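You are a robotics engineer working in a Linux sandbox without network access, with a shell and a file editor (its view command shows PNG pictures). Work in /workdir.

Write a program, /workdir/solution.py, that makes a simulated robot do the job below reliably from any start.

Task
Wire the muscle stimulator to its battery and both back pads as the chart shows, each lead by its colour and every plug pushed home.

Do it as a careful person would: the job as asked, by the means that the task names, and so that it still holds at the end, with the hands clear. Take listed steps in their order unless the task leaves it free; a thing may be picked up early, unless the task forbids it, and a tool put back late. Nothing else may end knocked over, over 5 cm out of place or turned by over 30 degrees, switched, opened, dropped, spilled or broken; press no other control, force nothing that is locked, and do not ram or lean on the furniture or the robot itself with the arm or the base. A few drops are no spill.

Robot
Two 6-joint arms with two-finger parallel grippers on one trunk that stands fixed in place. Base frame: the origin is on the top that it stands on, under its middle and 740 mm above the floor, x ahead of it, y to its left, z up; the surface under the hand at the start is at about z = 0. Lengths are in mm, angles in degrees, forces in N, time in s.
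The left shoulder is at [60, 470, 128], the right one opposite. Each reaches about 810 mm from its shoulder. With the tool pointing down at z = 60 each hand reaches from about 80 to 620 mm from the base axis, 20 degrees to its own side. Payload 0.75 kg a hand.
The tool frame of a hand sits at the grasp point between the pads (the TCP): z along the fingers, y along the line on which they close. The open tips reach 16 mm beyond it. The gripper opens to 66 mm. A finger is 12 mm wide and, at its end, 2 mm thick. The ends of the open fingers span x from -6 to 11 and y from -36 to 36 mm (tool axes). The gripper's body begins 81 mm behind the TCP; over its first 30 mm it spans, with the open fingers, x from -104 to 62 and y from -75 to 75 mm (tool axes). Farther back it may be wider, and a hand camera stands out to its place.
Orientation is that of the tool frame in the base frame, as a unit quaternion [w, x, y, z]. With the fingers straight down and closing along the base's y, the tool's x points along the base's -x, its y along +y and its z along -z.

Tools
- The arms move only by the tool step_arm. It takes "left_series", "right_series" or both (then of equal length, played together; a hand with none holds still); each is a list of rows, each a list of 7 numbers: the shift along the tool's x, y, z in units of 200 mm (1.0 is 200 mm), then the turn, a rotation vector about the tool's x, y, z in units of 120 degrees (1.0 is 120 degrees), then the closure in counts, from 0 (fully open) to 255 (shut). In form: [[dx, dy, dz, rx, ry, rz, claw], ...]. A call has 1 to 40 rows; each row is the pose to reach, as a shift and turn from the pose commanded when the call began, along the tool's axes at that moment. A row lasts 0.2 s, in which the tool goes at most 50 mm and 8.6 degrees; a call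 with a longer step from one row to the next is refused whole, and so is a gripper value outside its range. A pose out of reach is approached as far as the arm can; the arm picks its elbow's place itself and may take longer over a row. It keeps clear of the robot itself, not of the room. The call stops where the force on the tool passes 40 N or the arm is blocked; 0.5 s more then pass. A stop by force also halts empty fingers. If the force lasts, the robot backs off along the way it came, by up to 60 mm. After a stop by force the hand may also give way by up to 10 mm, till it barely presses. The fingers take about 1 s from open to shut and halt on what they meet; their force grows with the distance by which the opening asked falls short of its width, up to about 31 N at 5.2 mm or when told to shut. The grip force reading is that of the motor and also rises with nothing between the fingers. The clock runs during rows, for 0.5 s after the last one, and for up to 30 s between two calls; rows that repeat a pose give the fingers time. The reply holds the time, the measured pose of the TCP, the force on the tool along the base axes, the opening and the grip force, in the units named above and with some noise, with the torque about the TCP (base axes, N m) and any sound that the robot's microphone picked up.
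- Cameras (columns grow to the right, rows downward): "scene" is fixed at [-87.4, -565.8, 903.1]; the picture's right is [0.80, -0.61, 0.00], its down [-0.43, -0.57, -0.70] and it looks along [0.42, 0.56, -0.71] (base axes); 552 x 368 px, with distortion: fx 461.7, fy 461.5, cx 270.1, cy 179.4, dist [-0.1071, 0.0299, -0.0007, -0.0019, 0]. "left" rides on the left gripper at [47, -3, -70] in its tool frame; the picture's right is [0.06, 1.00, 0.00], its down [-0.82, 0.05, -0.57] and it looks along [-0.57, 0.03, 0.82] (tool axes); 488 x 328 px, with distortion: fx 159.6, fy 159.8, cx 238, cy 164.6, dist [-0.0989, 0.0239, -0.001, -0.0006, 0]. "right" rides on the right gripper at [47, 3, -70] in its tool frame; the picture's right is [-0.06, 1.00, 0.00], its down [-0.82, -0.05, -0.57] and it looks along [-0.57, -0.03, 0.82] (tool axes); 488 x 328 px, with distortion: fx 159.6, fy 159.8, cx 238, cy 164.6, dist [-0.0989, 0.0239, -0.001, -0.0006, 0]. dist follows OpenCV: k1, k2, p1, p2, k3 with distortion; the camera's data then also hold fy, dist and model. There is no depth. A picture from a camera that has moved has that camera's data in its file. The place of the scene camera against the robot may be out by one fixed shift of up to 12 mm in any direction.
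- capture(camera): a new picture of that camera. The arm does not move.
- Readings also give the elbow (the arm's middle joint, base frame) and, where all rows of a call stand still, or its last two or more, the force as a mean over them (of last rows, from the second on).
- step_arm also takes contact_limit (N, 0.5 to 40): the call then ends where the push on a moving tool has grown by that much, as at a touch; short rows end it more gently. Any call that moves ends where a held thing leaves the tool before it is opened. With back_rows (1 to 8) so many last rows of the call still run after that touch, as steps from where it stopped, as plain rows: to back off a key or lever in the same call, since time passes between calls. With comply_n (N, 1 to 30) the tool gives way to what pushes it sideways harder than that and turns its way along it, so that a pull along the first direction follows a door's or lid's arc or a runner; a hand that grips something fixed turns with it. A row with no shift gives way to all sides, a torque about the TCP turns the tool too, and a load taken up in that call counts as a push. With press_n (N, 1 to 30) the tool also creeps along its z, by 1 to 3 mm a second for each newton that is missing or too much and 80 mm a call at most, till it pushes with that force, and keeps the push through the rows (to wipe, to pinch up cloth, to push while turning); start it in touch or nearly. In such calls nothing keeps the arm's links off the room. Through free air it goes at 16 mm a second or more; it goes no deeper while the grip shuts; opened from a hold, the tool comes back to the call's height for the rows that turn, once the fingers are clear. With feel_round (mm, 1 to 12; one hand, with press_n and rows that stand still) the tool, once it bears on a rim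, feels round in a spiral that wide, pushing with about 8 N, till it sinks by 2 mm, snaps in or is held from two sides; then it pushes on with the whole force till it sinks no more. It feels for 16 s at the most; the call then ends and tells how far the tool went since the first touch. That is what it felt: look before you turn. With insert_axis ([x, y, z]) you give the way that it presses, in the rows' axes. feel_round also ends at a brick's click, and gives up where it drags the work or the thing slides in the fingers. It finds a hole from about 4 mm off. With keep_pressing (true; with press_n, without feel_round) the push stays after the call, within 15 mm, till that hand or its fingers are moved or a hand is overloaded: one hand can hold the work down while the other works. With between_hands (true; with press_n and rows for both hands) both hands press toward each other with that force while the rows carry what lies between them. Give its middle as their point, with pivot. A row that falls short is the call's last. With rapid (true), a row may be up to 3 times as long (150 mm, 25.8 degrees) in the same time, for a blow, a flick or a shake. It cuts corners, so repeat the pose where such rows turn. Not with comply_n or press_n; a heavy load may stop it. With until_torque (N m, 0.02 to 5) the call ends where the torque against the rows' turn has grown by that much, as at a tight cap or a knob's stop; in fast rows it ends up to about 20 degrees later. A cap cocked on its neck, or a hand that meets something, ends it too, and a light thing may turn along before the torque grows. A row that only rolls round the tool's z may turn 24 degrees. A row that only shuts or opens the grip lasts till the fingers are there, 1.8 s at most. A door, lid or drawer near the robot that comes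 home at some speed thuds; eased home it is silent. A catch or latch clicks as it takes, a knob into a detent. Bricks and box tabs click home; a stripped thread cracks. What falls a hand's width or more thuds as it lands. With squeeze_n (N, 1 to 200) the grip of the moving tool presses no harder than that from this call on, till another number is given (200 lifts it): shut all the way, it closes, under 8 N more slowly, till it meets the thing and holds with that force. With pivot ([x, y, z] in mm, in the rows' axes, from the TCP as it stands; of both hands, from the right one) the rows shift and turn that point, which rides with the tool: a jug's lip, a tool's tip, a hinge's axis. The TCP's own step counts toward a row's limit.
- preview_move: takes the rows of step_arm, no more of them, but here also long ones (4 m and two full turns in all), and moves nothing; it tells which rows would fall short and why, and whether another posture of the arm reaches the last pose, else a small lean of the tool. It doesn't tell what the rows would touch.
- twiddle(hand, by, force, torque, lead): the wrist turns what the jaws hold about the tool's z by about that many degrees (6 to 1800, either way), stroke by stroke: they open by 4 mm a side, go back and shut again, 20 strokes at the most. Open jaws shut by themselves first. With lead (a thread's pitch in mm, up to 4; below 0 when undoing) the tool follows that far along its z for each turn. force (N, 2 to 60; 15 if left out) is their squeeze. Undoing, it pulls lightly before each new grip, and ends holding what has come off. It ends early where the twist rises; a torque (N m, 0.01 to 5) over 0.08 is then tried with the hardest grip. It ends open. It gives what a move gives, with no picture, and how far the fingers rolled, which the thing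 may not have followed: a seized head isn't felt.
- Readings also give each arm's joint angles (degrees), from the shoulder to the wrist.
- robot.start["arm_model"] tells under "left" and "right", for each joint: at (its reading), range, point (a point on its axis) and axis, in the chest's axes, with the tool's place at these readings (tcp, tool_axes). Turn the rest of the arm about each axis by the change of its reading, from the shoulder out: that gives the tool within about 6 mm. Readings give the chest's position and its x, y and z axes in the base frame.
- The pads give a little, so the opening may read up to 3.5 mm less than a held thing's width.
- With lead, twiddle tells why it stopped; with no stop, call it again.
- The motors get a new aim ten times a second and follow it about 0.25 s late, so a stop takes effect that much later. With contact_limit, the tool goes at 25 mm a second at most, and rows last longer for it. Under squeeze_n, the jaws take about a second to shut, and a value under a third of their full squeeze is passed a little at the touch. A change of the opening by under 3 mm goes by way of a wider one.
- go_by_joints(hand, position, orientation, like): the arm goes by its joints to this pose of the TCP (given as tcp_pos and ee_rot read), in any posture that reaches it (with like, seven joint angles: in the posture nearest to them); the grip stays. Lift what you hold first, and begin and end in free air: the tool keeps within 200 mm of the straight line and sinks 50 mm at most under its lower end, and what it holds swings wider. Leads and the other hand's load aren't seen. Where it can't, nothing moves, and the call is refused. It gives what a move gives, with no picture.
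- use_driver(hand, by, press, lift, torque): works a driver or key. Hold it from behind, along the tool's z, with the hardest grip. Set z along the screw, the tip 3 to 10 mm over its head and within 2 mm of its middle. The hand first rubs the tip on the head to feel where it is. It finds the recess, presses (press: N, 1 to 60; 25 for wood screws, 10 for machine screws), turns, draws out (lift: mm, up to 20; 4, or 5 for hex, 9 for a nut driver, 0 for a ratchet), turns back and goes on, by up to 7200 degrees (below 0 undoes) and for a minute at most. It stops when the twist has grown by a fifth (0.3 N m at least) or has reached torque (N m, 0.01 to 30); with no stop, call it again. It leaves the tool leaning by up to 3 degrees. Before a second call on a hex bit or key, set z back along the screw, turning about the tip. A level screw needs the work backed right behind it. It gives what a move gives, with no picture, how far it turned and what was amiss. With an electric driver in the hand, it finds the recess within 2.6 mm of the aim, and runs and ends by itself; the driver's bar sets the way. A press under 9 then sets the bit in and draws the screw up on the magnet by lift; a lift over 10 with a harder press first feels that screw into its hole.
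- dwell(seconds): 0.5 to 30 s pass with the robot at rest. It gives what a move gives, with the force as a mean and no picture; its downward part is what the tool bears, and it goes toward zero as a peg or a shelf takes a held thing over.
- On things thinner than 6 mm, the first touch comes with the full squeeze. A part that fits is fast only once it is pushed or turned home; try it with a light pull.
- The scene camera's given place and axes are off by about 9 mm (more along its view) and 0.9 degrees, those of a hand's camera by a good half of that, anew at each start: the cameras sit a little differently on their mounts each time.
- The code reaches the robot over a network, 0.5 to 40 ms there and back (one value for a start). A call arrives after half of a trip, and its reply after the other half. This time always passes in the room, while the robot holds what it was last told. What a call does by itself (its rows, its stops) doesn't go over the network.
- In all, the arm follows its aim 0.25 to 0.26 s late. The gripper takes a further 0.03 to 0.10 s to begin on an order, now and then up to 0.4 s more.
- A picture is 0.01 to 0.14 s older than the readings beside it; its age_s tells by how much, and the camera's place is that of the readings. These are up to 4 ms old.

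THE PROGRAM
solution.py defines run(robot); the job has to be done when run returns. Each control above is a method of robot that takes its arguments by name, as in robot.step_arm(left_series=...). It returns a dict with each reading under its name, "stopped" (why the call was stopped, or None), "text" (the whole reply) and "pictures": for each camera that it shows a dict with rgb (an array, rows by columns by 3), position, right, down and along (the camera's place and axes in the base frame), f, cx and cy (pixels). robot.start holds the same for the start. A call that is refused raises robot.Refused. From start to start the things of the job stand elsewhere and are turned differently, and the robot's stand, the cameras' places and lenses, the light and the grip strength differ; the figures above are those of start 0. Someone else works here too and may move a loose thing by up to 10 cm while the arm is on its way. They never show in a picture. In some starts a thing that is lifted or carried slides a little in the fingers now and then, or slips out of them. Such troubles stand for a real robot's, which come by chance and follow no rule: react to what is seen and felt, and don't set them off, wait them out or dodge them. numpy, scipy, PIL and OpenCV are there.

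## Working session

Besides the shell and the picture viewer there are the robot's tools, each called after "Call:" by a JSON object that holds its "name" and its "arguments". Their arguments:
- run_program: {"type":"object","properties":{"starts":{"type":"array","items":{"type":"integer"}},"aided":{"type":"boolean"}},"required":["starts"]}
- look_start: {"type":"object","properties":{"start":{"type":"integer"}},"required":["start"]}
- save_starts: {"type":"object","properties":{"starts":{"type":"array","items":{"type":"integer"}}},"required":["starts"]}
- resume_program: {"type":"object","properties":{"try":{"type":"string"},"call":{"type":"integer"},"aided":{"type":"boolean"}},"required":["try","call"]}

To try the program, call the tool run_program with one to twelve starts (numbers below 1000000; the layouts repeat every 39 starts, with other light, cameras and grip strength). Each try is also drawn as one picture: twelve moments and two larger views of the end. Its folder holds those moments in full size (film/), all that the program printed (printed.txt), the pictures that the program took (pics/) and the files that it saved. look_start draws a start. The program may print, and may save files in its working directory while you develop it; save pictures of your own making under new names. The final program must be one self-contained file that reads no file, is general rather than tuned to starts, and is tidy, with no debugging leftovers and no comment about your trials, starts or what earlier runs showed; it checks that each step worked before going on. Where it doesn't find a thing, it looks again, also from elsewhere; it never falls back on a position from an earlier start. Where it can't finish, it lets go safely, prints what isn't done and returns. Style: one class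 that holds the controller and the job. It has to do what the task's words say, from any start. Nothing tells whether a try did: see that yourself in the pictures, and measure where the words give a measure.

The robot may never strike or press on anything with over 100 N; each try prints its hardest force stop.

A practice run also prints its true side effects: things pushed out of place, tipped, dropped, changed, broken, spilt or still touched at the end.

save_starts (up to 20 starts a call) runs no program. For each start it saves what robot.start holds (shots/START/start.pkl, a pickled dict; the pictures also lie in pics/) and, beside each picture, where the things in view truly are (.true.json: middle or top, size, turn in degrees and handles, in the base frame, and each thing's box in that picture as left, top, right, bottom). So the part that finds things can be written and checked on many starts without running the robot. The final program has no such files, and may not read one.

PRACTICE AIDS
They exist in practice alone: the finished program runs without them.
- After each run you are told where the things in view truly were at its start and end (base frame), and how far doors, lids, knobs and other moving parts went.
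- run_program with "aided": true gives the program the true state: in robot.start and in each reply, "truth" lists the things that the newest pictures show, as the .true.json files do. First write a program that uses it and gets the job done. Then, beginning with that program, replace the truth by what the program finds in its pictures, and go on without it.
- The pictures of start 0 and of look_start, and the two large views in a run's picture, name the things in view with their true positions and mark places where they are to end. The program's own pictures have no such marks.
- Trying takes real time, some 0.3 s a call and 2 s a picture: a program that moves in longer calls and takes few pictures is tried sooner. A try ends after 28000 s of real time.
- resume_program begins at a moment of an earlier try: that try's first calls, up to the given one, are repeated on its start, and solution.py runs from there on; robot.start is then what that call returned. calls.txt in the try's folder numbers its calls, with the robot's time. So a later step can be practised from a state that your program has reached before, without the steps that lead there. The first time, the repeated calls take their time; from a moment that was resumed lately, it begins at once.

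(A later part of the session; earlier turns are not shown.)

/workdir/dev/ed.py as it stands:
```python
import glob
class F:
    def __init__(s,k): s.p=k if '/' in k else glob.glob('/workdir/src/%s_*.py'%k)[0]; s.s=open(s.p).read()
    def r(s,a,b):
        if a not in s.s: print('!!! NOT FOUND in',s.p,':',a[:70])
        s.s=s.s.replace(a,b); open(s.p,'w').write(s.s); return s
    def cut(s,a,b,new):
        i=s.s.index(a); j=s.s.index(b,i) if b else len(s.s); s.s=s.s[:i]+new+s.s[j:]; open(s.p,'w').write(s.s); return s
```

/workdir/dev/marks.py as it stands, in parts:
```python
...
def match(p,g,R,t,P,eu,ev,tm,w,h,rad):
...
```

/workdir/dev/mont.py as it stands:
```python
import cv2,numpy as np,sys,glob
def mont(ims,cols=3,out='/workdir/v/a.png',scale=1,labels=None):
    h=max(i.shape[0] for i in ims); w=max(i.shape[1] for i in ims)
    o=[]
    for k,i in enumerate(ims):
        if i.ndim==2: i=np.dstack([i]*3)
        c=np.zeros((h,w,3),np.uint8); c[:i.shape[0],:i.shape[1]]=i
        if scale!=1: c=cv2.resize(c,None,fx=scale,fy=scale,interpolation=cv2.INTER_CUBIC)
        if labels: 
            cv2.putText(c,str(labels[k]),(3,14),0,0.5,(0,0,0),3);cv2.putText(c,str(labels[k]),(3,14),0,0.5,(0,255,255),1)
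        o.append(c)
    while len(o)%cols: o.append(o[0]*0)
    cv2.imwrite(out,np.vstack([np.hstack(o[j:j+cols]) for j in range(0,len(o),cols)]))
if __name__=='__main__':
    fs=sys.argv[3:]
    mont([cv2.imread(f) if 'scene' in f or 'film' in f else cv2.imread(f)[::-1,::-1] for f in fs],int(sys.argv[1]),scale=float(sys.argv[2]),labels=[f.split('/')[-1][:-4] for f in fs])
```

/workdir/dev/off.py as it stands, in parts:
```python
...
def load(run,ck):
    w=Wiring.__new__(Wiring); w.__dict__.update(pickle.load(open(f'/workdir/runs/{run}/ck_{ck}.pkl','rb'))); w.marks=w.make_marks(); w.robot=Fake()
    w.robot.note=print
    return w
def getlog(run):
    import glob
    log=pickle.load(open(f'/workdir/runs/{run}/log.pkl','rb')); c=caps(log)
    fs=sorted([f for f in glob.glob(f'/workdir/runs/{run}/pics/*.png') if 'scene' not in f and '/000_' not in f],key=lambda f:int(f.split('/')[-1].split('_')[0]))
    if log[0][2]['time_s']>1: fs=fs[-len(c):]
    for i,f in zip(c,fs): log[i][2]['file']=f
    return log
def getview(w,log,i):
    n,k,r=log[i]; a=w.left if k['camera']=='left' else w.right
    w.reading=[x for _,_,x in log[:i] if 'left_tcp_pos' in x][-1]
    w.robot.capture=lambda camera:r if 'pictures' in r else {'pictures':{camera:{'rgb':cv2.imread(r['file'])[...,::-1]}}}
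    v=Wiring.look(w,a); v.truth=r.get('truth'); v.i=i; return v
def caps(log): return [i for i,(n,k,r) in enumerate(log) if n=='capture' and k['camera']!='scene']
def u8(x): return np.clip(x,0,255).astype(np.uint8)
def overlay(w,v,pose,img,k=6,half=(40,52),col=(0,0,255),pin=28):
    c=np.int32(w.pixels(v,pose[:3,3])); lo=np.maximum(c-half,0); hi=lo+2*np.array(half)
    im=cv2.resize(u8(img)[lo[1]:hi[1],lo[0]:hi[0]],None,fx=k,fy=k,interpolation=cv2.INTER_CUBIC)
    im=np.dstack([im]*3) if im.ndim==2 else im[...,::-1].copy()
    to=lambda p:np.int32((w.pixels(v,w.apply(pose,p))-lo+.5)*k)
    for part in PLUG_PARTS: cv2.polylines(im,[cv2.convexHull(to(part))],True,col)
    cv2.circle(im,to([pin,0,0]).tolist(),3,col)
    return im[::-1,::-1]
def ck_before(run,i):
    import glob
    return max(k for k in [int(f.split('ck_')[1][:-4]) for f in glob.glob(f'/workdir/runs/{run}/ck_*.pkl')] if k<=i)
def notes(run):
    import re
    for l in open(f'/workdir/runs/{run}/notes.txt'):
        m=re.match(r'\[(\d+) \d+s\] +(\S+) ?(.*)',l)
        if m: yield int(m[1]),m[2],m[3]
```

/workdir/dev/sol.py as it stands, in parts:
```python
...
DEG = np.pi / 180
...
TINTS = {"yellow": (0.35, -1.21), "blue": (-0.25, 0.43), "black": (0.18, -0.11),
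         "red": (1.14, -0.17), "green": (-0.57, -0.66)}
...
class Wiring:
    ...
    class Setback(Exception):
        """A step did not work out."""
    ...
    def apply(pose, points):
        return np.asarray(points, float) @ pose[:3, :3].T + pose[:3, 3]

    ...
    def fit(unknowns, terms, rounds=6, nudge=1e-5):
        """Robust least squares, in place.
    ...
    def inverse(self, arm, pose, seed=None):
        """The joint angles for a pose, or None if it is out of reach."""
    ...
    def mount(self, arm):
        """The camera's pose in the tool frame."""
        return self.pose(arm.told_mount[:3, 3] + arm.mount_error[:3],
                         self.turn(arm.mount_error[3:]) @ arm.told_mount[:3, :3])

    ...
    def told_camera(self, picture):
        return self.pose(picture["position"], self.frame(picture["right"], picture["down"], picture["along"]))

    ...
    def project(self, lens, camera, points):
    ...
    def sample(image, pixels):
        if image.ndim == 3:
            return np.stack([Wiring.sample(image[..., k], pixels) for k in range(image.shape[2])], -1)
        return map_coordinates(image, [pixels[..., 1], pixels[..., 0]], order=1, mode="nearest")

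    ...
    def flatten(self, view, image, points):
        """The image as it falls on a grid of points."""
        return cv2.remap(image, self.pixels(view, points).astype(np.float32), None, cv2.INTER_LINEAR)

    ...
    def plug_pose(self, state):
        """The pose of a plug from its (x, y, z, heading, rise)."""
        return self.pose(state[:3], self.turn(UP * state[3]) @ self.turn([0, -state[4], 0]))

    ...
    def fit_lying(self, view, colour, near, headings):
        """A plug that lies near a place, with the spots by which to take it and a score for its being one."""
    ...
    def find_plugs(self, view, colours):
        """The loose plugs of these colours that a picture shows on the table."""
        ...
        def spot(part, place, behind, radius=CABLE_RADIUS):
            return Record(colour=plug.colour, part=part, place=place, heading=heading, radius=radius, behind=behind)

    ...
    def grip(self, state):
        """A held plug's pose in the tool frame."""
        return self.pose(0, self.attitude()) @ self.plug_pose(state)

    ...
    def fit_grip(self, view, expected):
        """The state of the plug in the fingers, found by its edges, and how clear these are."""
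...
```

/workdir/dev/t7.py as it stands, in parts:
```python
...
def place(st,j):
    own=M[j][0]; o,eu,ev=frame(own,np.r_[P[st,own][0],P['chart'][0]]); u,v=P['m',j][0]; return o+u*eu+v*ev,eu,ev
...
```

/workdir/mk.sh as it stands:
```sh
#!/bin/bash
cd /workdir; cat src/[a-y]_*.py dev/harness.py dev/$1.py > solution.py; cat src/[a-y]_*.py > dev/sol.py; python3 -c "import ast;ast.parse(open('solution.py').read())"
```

```bash
cd /workdir/dev; cat >> off.py <<'E'
def rawview(w,run,name,width):
    import json
    d=json.load(open(f'/workdir/runs/{run}/pics/{name}.json')); a=w.left if 'left' in name else w.right
    rgb=cv2.imread(f'/workdir/runs/{run}/pics/{name}.png')[...,::-1].astype(np.float32)
    q=w.inverse(a,w.told_camera(d)@np.linalg.inv(a.told_mount))
    return Record(arm=a,rgb=rgb,grey=rgb@np.float32([.3,.59,.11]),width=width,angles=q,drift=a.drift.copy(),seen=[])
E
cat > t100.py <<'E'
from off import *
w=load('034_start185',446); ims=[]
fl=w.fit_lying
def f(view,colour,near,h):
    p=fl(view,colour,near,h); print('   fit',p.place,round(p.heading/DEG),round(p.score,2),len(p.handles)); return p
w.fit_lying=f
for n in ('479_left','482_left'):
    v=rawview(w,'033_start185',n,26)
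    ps=w.find_plugs(v,['black'])
    for p in ps:
        print(n,p.place,p.heading/DEG,p.score)
        po=w.plug_pose([*p.place,p.heading,0])
        ims+= [overlay(w,v,po,v.rgb,k=4),overlay(w,v,po,255*v.shares['black'],k=4)]
cv2.imwrite('/workdir/v/a.png',np.hstack(ims))
E
python3 t100.py
```

```text
   fit [290.23 350.28  11.46] 62 0.49 7
   fit [288.68 347.28  11.47] 242 0.5 2
   fit [155.07 429.17  11.69] 58 -0.75 0
   fit [151.04 426.32  11.68] 226 -0.91 0
   fit [110.64 391.23  11.61] -94 -0.89 0
   fit [107.76 401.36  11.58] 104 -0.75 0
479_left [288.68 347.28  11.47] 242.3010612697502 0.4950734734535217
   fit [290.21 350.61  11.42] 61 0.58 15
   fit [288.79 347.79  11.43] 242 0.48 2
482_left [290.21 350.61  11.42] 60.96671263845653 0.5834745764732361
```

View /workdir/v/a.png

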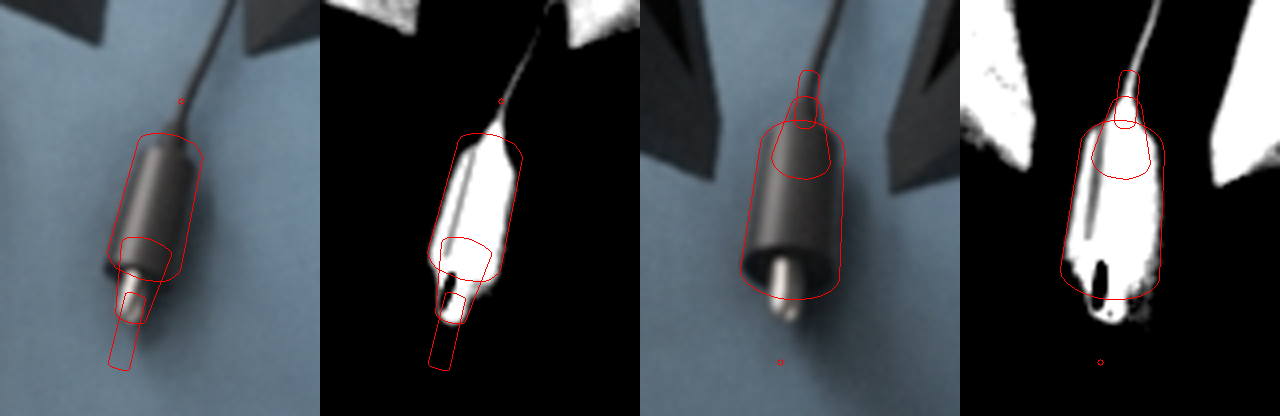

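```bash
cd /workdir/dev; cat > t101.py <<'E'
from off import *
import re,glob,os
runs=sorted(os.path.basename(r) for r in glob.glob('/workdir/runs/0*') if re.match('0(20|27|28|30|32|34)',os.path.basename(r)))[int(sys.argv[1])::2]
def feats(w,v,p):
    pose=w.plug_pose([*p.place,p.heading,0]); L=v.level.mean(2)
    def reg(a,b,h,z): 
        al,ac=np.mgrid[a:b+.1:1.0,-h:h+.1:1.0]; return w.flatten(v,L,w.apply(pose,np.dstack([al,ac,0*al+z])))
    return dict(score=p.score,h=p.heading,cab=[s.behind for s in p.handles if s.part=='cable'],sleeve=reg(-24,-16,2,0),pin=reg(16,24,2,0),barrel=reg(-10,10,4,6),range=p.range,place=p.place)
out=[]
for run in runs:
    log=getlog(run); N=list(notes(run)); pend={c:[] for c in TINTS}; cur=None
    for i,k,rest in N:
        if k=='saw':
            for c,x,y,h in re.findall(r'(\w+)\((-?\d+),(-?\d+) h(-?\d+)',rest): pend[c].append((i,float(x),float(y),float(h)))
        if k=='take':
            c,x,y,h=re.match(r'(\w+)\((-?\d+),(-?\d+) h(-?\d+)',rest).groups(); cur=(c,float(x),float(y),float(h),i)
        if k in('lay','SETBACK') and cur: pend[cur[0]]=[s for s in pend[cur[0]] if np.hypot(s[1]-cur[1],s[2]-cur[2])>25]; cur=None
        if k=='PUSHED' and 'True' in rest and cur:
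            c,x,y,h,it=cur; cur=None
            ss=[s for s in pend[c] if np.hypot(s[1]-x,s[2]-y)<14 and abs(np.cos((s[3]-h)*DEG))>.9]; pend[c]=[]
            for i,sx,sy,sh in ss:
                wrong=np.cos((sh-h)*DEG)<0
                if c!='black' and not wrong and not any(np.cos((s[3]-h)*DEG)<0 for s in ss) and np.random.rand()>.1: continue
                try: w=load(run,ck_before(run,i))
                except ValueError: w=load(run,min(int(f.split('ck_')[1][:-4]) for f in glob.glob(f'/workdir/runs/{run}/ck_*.pkl')))
                for j in (i,i-1):
                    if log[j][0]!='capture': continue
                    v=getview(w,log,j)
                    ps=[p for p in w.find_plugs(v,[c]) if np.hypot(p.place[0]-sx,p.place[1]-sy)<6]
                    if not ps: continue
                    p=ps[0]; q=w.fit_lying(v,c,p.place,p.heading+np.arange(160,201,10)*DEG)
                    if np.cos(p.heading-h*DEG)<0: p,q=q,p
                    out.append((run,j,c,feats(w,v,p),feats(w,v,q))); break
pickle.dump(out,open(f'heads{sys.argv[1]}.pkl','wb')); print(len(out))
E
(timeout 570 python3 t101.py 0 & timeout 570 python3 t101.py 1; wait) 2>&1 | tail
```

```text
420
484
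```

```bash
cd /workdir/dev; cat > t102.py <<'E'
from off import *
D=pickle.load(open('heads0.pkl','rb'))+pickle.load(open('heads1.pkl','rb'))
D=[d for d in D if np.cos(d[3]['h']-d[4]['h'])<-.7]
def br(f): return np.percentile(f['pin'],85)-np.percentile(f['sleeve'],85)
for name,sel in (('black',lambda d:d[2]=='black'),('other',lambda d:d[2]!='black')):
  for rn,(lo,hi) in (('near',(0,185)),('far',(185,999))):
    S=[d for d in D if sel(d) and lo<=d[3]['range']<hi]
    X=np.array([(a['score']-b['score'],len(a['cab'])-len(b['cab']),br(a)-br(b)) for _,_,_,a,b in S])
    print(name,rn,len(S),'wrong',(X[:,0]<0).sum(),'pct',np.percentile(X,[0,1,5,50],axis=0).T.round(2).tolist())
    for wc,wb in ((0,0),(.015,0),(.03,0),(0,.1),(0,.2),(.015,.1),(.015,.2),(.01,.15)):
        m=X@[1,wc,wb]; print('    ',wc,wb,(m<0).sum(),(m<.1).sum(),np.sort(m)[:6])
    for k in np.argsort(X[:,0])[:6]: print('      ',S[k][:3],X[k],int(S[k][3]['range']))
E
python3 t102.py
```

```text
black near 303 wrong 2 pct [[-0.22, 0.01, 0.24, 0.57], [-4.0, 0.0, 5.0, 9.0], [-0.72, -0.34, 0.12, 1.0]]
     0 0 2 7 [-0.22 -0.17  0.01  0.01  0.01  0.06]
     0.015 0 2 3 [-0.22 -0.17  0.04  0.13  0.13  0.14]
     0.03 0 2 3 [-0.22 -0.17  0.07  0.1   0.21  0.24]
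     0 0.1 2 5 [-0.1  -0.08  0.02  0.06  0.08  0.12]
     0 0.2 1 4 [-0.02  0.03  0.06  0.07  0.1   0.19]
     0.015 0.1 2 2 [-0.1  -0.08  0.15  0.15  0.16  0.24]
     0.015 0.2 1 2 [-0.02  0.07  0.17  0.18  0.23  0.25]
     0.01 0.15 2 2 [-0.06 -0.01  0.12  0.14  0.19  0.2 ]
       ('027_start139', 543, 'black') [-0.22  0.    1.44] 181
       ('027_start140', 464, 'black') [-0.17  0.    0.76] 139
       ('028_start152', 530, 'black') [0.01 9.   0.12] 154
       ('034_start185', 407, 'black') [0.01 2.   1.11] 156
       ('027_start139', 547, 'black') [ 0.01 10.    1.03] 158
       ('032_start167', 180, 'black') [0.06 5.   0.21] 107
black far 260 wrong 10 pct [[-0.9, -0.42, 0.03, 0.34], [-10.0, -6.0, 0.0, 12.0], [-0.44, -0.08, 0.59, 1.7]]
     0 0 10 27 [-0.9  -0.9  -0.62 -0.27 -0.21 -0.2 ]
     0.015 0 10 26 [-1.05 -0.9  -0.64 -0.27 -0.21 -0.2 ]
     0.03 0 14 27 [-1.2  -0.9  -0.65 -0.27 -0.21 -0.2 ]
     0 0.1 6 10 [-0.83 -0.83 -0.63 -0.23 -0.14 -0.12]
     0 0.2 5 8 [-0.76 -0.76 -0.63 -0.26 -0.08  0.02]
     0.015 0.1 6 10 [-0.98 -0.83 -0.64 -0.23 -0.14 -0.12]
     0.015 0.2 5 8 [-0.91 -0.76 -0.64 -0.26 -0.08  0.02]
     0.01 0.15 6 9 [-0.89 -0.79 -0.64 -0.24 -0.11 -0.05]
       ('020_start123', 25, 'black') [ -0.9  -10.     0.72] 296
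       ('028_start152', 310, 'black') [-0.9   0.    0.71] 257
       ('020_start117', 20, 'black') [-0.62 -1.   -0.02] 252
       ('028_start148', 278, 'black') [-0.27  0.    1.48] 266
       ('032_start164', 257, 'black') [-0.21  0.   -0.27] 228
       ('034_start185', 278, 'black') [-0.2   0.    0.58] 260
other near 154 wrong 1 pct [[-0.78, 0.32, 0.45, 0.69], [-2.0, 1.06, 6.0, 9.0], [-0.6, -0.41, -0.18, 0.26]]
     0 0 1 1 [-0.78  0.28  0.35  0.36  0.39  0.41]
     0.015 0 1 1 [-0.78  0.43  0.45  0.47  0.48  0.51]
     0.03 0 1 1 [-0.78  0.42  0.57  0.58  0.59  0.62]
     0 0.1 1 1 [-0.76  0.27  0.33  0.37  0.38  0.4 ]
     0 0.2 1 1 [-0.74  0.25  0.32  0.36  0.38  0.4 ]
     0.015 0.1 1 1 [-0.76  0.42  0.45  0.47  0.52  0.52]
     0.015 0.2 1 1 [-0.74  0.4   0.44  0.45  0.51  0.53]
     0.01 0.15 1 1 [-0.75  0.36  0.41  0.43  0.47  0.48]
       ('020_start120', 19, 'green') [-0.78  0.    0.22] 159
       ('030_start158', 319, 'blue') [ 0.28 10.   -0.16] 158
       ('020_start123', 442, 'blue') [ 0.35  8.   -0.13] 155
       ('032_start170', 519, 'blue') [ 0.36 10.    0.08] 159
       ('028_start144', 466, 'green') [ 0.39  6.   -0.17] 143
       ('027_start133', 159, 'red') [ 0.41 11.   -0.03] 178
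other far 187 wrong 20 pct [[-0.82, -0.81, -0.78, 0.51], [0.0, 0.0, 0.0, 13.0], [-0.89, -0.81, -0.25, 0.23]]
     0 0 20 21 [-0.82 -0.81 -0.8  -0.8  -0.8  -0.79]
     0.015 0 20 21 [-0.82 -0.81 -0.8  -0.8  -0.8  -0.79]
     0.03 0 20 21 [-0.82 -0.81 -0.8  -0.8  -0.8  -0.79]
     0 0.1 20 20 [-0.83 -0.83 -0.79 -0.74 -0.73 -0.73]
     0 0.2 20 21 [-0.84 -0.84 -0.77 -0.75 -0.69 -0.68]
     0.015 0.1 20 20 [-0.83 -0.83 -0.79 -0.74 -0.73 -0.73]
     0.015 0.2 20 21 [-0.84 -0.84 -0.77 -0.75 -0.69 -0.68]
     0.01 0.15 20 20 [-0.84 -0.84 -0.78 -0.74 -0.71 -0.71]
       ('028_start152', 307, 'yellow') [-0.82  0.   -0.11] 276
       ('020_start122', 26, 'yellow') [-0.81  0.   -0.14] 317
       ('020_start128', 275, 'yellow') [-0.8   0.    1.12] 272
       ('032_start169', 301, 'green') [-0.8   0.    0.17] 241
       ('027_start134', 269, 'yellow') [-0.8   0.    1.13] 311
       ('027_start139', 351, 'blue') [-0.79  0.    1.02] 289
```

```bash
cd /workdir/dev; cat > t103.py <<'E'
from off import *
import re,glob,os
runs=sorted(os.path.basename(r) for r in glob.glob('/workdir/runs/0*') if re.match('0(20|27|28|30|32|34)',os.path.basename(r)))
def feat(w,v,state):
    L=np.log(cv2.GaussianBlur(v.rgb,(0,0),.6).min(2)+6); g=w.grip(state)
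    def reg(a,b,h,z):
        al,ac=np.mgrid[a:b+.1:1.0,-h:h+.1:1.0]; return w.sample(L,w.project(v.arm.lens,w.mount(v.arm),w.apply(g,np.dstack([al,ac,0*al+z]))))
    c=np.int32(w.project(v.arm.lens,w.mount(v.arm),g[:3,3]))
    return reg(-24,-16,2,0),reg(-10,10,4,7),u8(v.rgb[max(c[1]-50,0):c[1]+30,c[0]-25:c[0]+25])[::-1,::-1,::-1]
out=[]
for run in runs:
    log=getlog(run); cur=None; w=load(run,ck_before(run,9999))
    for i,k,rest in notes(run):
        if k=='take': t=rest.split(); cur=(rest.split('(')[0],int(t[-3]),int(t[-2]))
        if k=='grip' and cur:
            x,z,dx,dz,dp,sc,wd=map(float,re.findall(r'-?\d+\.?\d*(?:e[-+]\d+)?',rest))
            c,flip,pitch=cur; cur=None
            v=getview(w,log,i); out.append((run,i,c,flip,*feat(w,v,np.array([x+dx,0,z+dz,0,(-pitch+(-dp if flip else dp))*DEG]))))
w=load('034_start185',446)
for n in ('487','490','495','500'):
    v=rawview(w,'033_start185',n+'_left',15); s,sc=w.fit_grip(v,np.array([1.5,0,-12,0,-15*DEG])); out.append(('033_185',n,'black',180,*feat(w,v,s))); print(sc)
pickle.dump(out,open('rev.pkl','wb'))
for c in TINTS:
    for flip in (0,180):
        X=np.array([(np.percentile(o[4],50)-np.percentile(o[5],50),np.percentile(o[4],85)-np.percentile(o[5],85)) for o in out if o[2]==c and o[3]==flip])
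        if len(X): print(c,flip,len(X),np.percentile(X,[0,10,50,99,100],axis=0).T.round(2).tolist())
E
timeout 570 python3 t103.py
```

```text
0.3642637
0.13039385
0.32237887
0.2565313
yellow 0 133 [[-1.15, -0.66, -0.16, 1.04, 1.2], [-1.39, -1.0, -0.19, 0.95, 1.19]]
blue 0 165 [[-1.34, -0.96, -0.15, 0.42, 0.47], [-1.42, -1.14, -0.25, 0.51, 0.54]]
black 0 140 [[-1.17, -0.61, -0.07, 0.62, 0.65], [-1.6, -1.11, -0.12, 0.88, 1.15]]
black 180 4 [[0.42, 0.52, 0.8, 1.0, 1.01], [0.34, 0.46, 0.85, 1.04, 1.04]]
red 0 156 [[-1.17, -0.48, 0.11, 0.79, 0.82], [-1.38, -0.91, 0.02, 1.02, 1.11]]
green 0 134 [[-1.22, -0.79, -0.16, 0.55, 0.56], [-1.49, -1.16, -0.27, 0.61, 0.89]]
```

```bash
cd /workdir/dev; python3 - <<'E'
from ed import F
F('e').r('''    def find_plugs(self, view, colours):''','''    def sense(self, view, plug):
        """What speaks for a plug's lying this way round: a cable behind it and, before a black one, a bright pin."""
        along, across = np.mgrid[16:25.0, -2:3.0]
        pose, patch = self.plug_pose([*plug.place, plug.heading, 0]), np.dstack([along, across, 0 * along])
        pin, sleeve = (np.percentile(self.flatten(view, view.level.mean(2), self.apply(pose, end * patch)), 85)
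                       for end in (1, -1))
        return 0.015 * len(plug.handles) + 0.2 * (pin - sleeve) * (plug.colour == "black")

    def find_plugs(self, view, colours):''').r('''                    turned = self.fit_lying(view, colour, plug.place, plug.heading + np.arange(160, 201, 10) * DEG)
                    plug = max(plug, turned, key=lambda fit: fit.score)
''','''                    fits = plug, self.fit_lying(view, colour, plug.place, plug.heading + np.arange(160, 201, 10) * DEG)
                    plug = max(fits, key=lambda fit: fit.score + self.sense(view, fit))
                    plug.score = max(fit.score for fit in fits)
''')
F('f').r('''        if seen and np.cos(seen.heading - spot.heading) > 0.95:
            spot.place''','''        if seen and np.cos(seen.heading - spot.heading) < -0.95:
            raise self.Setback(f"the {spot.colour} plug lies the other way round")
        if seen and np.cos(seen.heading - spot.heading) > 0.95:
            spot.place''')
E
cd ..; ./mk.sh x3; cd dev; python3 t100.py | grep -v fit
cat > t104.py <<'E'
from off import *
import re,glob,os
runs=sorted(os.path.basename(r) for r in glob.glob('/workdir/runs/0*') if re.match('0(20|27|28|30|32|34)',os.path.basename(r)))[int(sys.argv[1])::2]
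n=m=0
for run in runs:
    log=getlog(run); C=caps(log)
    for i,k,rest in notes(run):
        if k=='take' and (' barrel ' in rest or ' top ' in rest):
            c,x,y,h=re.match(r'(\w+)\((-?\d+),(-?\d+) h(-?\d+)',rest).groups()
            w=load(run,ck_before(run,i))
            for j in [min(j for j in C if j>i)]+[max(j for j in C if j<=i)]*(c=='black'):
                v=getview(w,log,j); n+=1
                ps=[p for p in w.find_plugs(v,[c]) if np.hypot(p.place[0]-float(x),p.place[1]-float(y))<7]
                if not ps: m+=1
                elif np.cos(ps[0].heading-float(h)*DEG)<0: print(run,i,j,c,ps[0].score,rest,flush=True)
print(n,'unseen',m)
E
(timeout 560 python3 t104.py 0 & timeout 560 python3 t104.py 1; wait) 2>&1 | tail -20
```

```text
479_left [290.23 350.28  11.46] 61.58373601666833 0.4950734734535217
482_left [290.21 350.61  11.42] 60.96671263845653 0.5834745764732361
432 unseen 0
440 unseen 1
```

```bash
cd /workdir/dev; cat > t105.py <<'E'
import glob,json,sys,numpy as np,cv2
# pictures in which the given colour is near the fingertips
run=sys.argv[1]; out=[]
for f in sorted(glob.glob(f'/workdir/runs/{run}/pics/*.png'))[3:]:
    im=cv2.imread(f).astype(float)+8; p=im[105:165,215:255]
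    b=((p[...,0]>1.9*p[...,1])&(p[...,0]>2.4*p[...,2])).sum()
    d=json.load(open(f[:-3]+'json'))
    if b>60: print(f.split('/')[-1][:5],np.int32(d['position']).tolist(),b,end='; ')
E
python3 t105.py 033_start184; echo; echo; python3 t105.py 033_start181
```

```text
034_r [208, -124, 251] 83; 135_l [268, 292, 101] 201; 141_l [261, 280, 169] 526; 143_l [226, 16, 168] 873; 147_l [237, -5, 114] 931; 149_l [260, -4, 116] 927; 151_l [270, -5, 115] 909; 174_l [250, -8, 165] 96; 271_r [204, -47, 168] 69; 274_l [228, -53, 152] 67; 481_r [321, -26, 101] 211; 487_r [328, -35, 162] 151; 498_r [319, -79, 149] 104; 504_r [315, -101, 117] 636; 512_r [314, -102, 182] 759; 517_r [239, -204, 224] 829; 523_r [238, -143, 185] 91; 527_r [278, -127, 98] 515; 534_r [284, -115, 168] 694; 537_r [225, -135, 163] 815; 539_r [166, -137, 154] 904; 542_r [229, -123, 105] 834; 544_r [253, -119, 108] 846; 546_r [264, -118, 109] 847; 572_r [262, -101, 168] 179; 779_r [260, -6, 167] 194; 781_r [261, -100, 165] 202; 
```

```bash
cd /workdir/dev; sed -i 's/1.9\*p/1.35*p/; s/2.4\*p/2.0*p/; s/b>60/b>250/' t105.py; python3 t105.py 033_start184; cat > raw.py <<'E'
import sys,glob,cv2,numpy as np
cols=int(sys.argv[1]); ims=[]
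for a in sys.argv[2:]:
    if ':' in a: run,a=a.split(':')
    f=glob.glob(f'/workdir/runs/{run}/pics/{int(a):03d}_*.png')[0]
    im=cv2.imread(f)[::-1,::-1].copy(); cv2.putText(im,f'{run}:{a}',(3,14),0,0.5,(0,255,255)); ims.append(im)
while len(ims)%cols: ims.append(0*ims[0])
cv2.imwrite('/workdir/v/a.png',np.vstack([np.hstack(ims[j:j+cols]) for j in range(0,len(ims),cols)]))
E
ls ../runs/033_start181/pics | grep png | awk -F_ '$1>=498 && $1<=540' | tr '\n' ' '; python3 raw.py 3 $(ls ../runs/033_start181/pics | grep png | awk -F_ '$1>=504 && $1<=534 {print "033_start181:" $1}')
```

```text
132_l [342, 147, 180] 901; 134_l [317, 151, 180] 906; 136_l [286, 0, 223] 947; 139_l [290, 0, 223] 937; 152_r [196, 29, 101] 964; 157_r [183, 34, 166] 828; 159_r [289, -82, 161] 847; 163_r [297, -110, 109] 880; 165_r [318, -108, 110] 868; 167_r [328, -109, 110] 875; 185_r [308, -107, 167] 346; 289_r [282, -265, 101] 921; 295_r [276, -251, 170] 812; 297_r [287, -224, 164] 863; 300_r [296, -199, 111] 850; 302_r [319, -199, 111] 887; 304_r [328, -200, 111] 886; 322_r [309, -197, 168] 393; 577_r [311, -108, 165] 360; 579_r [310, -198, 167] 407; 498_right.png 504_right.png 512_right.png 517_right.png 523_right.png 525_right.png 527_right.png 534_right.png 537_right.png 539_right.png 
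```

View /workdir/v/a.png

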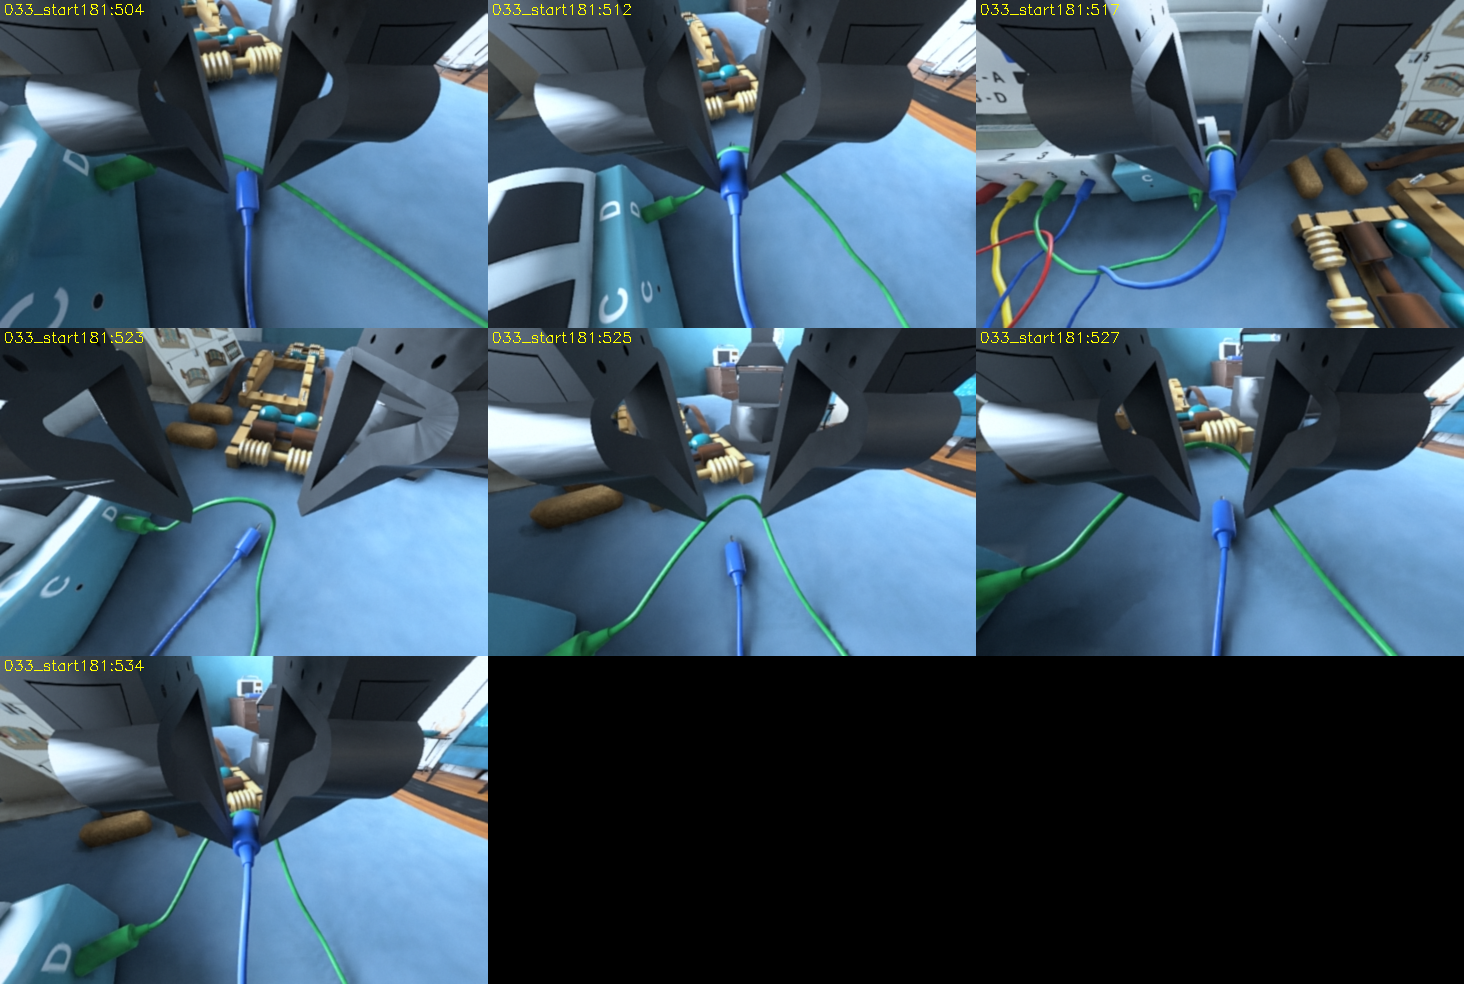

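```bash
cd /workdir/dev; ls ../runs/033_start184/pics | grep png | awk -F_ '$1>=110 && $1<=159' | tr '\n' ' '; python3 raw.py 3 033_start181:481 487 $(ls ../runs/033_start184/pics | grep png | awk -F_ '$1>=130 && $1<=152 {print "033_start184:" $1}'); sed -n '134,150p' ../runs/033_start184/calls.txt | tr '\n' ';'
```

```text
121_left.png 124_left.png 132_left.png 134_left.png 136_left.png 139_left.png 146_left.png 149_right.png 152_right.png 157_right.png 159_right.png 134 164.2 s step_arm;135 164.2 s capture;136 166.7 s step_arm;137 166.7 s capture;138 168.7 s step_arm;139 169.6 s step_arm;140 169.6 s capture;141 170.9 s step_arm;142 170.9 s capture;143 171.9 s step_arm;144 171.9 s capture;145 172.9 s step_arm;146 173.7 s step_arm;147 174.6 s step_arm;148 175.4 s step_arm;149 176.1 s step_arm;150 176.8 s step_arm;
```

View /workdir/v/a.png

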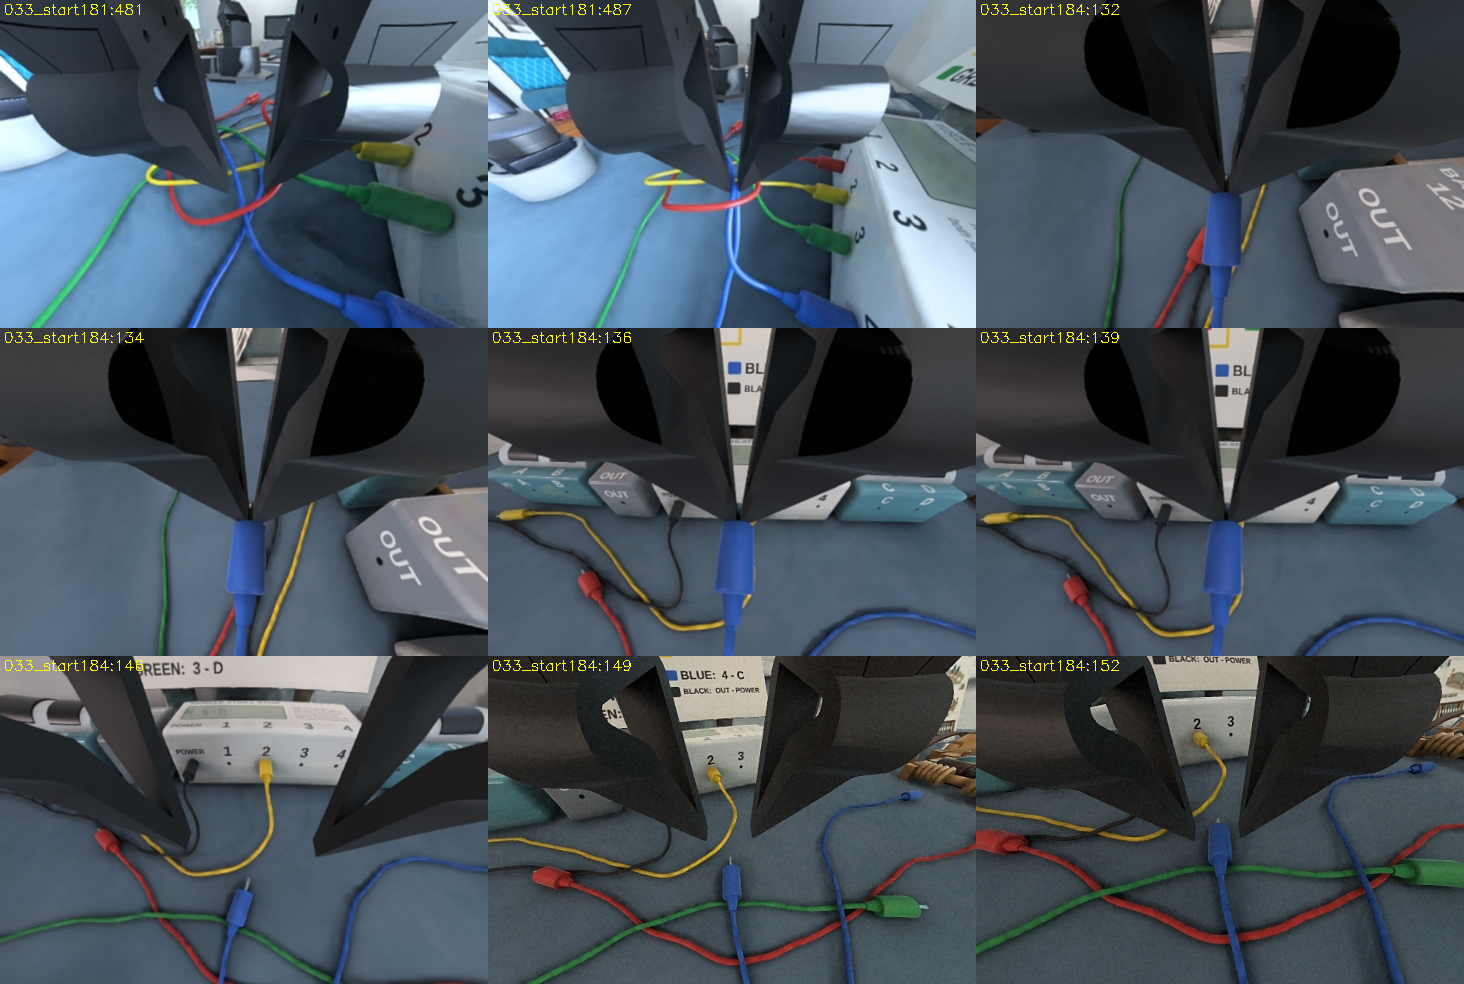

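```bash
cd /workdir/dev; python3 - <<'E'
from ed import F
F('f').r('[:2500:5]','[:10000:5]')
E
cd ..; ./mk.sh x3; cat src/[a-z]_*.py > solution.py; cp -r src src_035; python3 -c "import solution"; awk 'length>120' solution.py; diff final_033.py solution.py; md5sum solution.py
```

```text
887a888,895
>     def sense(self, view, plug):
>         """What speaks for a plug's lying this way round: a cable behind it and, before a black one, a bright pin."""
>         along, across = np.mgrid[16:25.0, -2:3.0]
>         pose, patch = self.plug_pose([*plug.place, plug.heading, 0]), np.dstack([along, across, 0 * along])
>         pin, sleeve = (np.percentile(self.flatten(view, view.level.mean(2), self.apply(pose, end * patch)), 85)
>                        for end in (1, -1))
>         return 0.015 * len(plug.handles) + 0.2 * (pin - sleeve) * (plug.colour == "black")
> 
902,903c910,912
<                     turned = self.fit_lying(view, colour, plug.place, plug.heading + np.arange(160, 201, 10) * DEG)
<                     plug = max(plug, turned, key=lambda fit: fit.score)
---
>                     fits = plug, self.fit_lying(view, colour, plug.place, plug.heading + np.arange(160, 201, 10) * DEG)
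>                     plug = max(fits, key=lambda fit: fit.score + self.sense(view, fit))
>                     plug.score = max(fit.score for fit in fits)
1242a1252,1253
>         if seen and np.cos(seen.heading - spot.heading) < -0.95:
>             raise self.Setback(f"the {spot.colour} plug lies the other way round")
1361c1372
<         for place in grid.reshape(-1, 3)[np.argsort(-merit.ravel())[:2500:5]]:
---
>         for place in grid.reshape(-1, 3)[np.argsort(-merit.ravel())[:10000:5]]:
673180fbdb8532a0459c975968c37e69  solution.py
```

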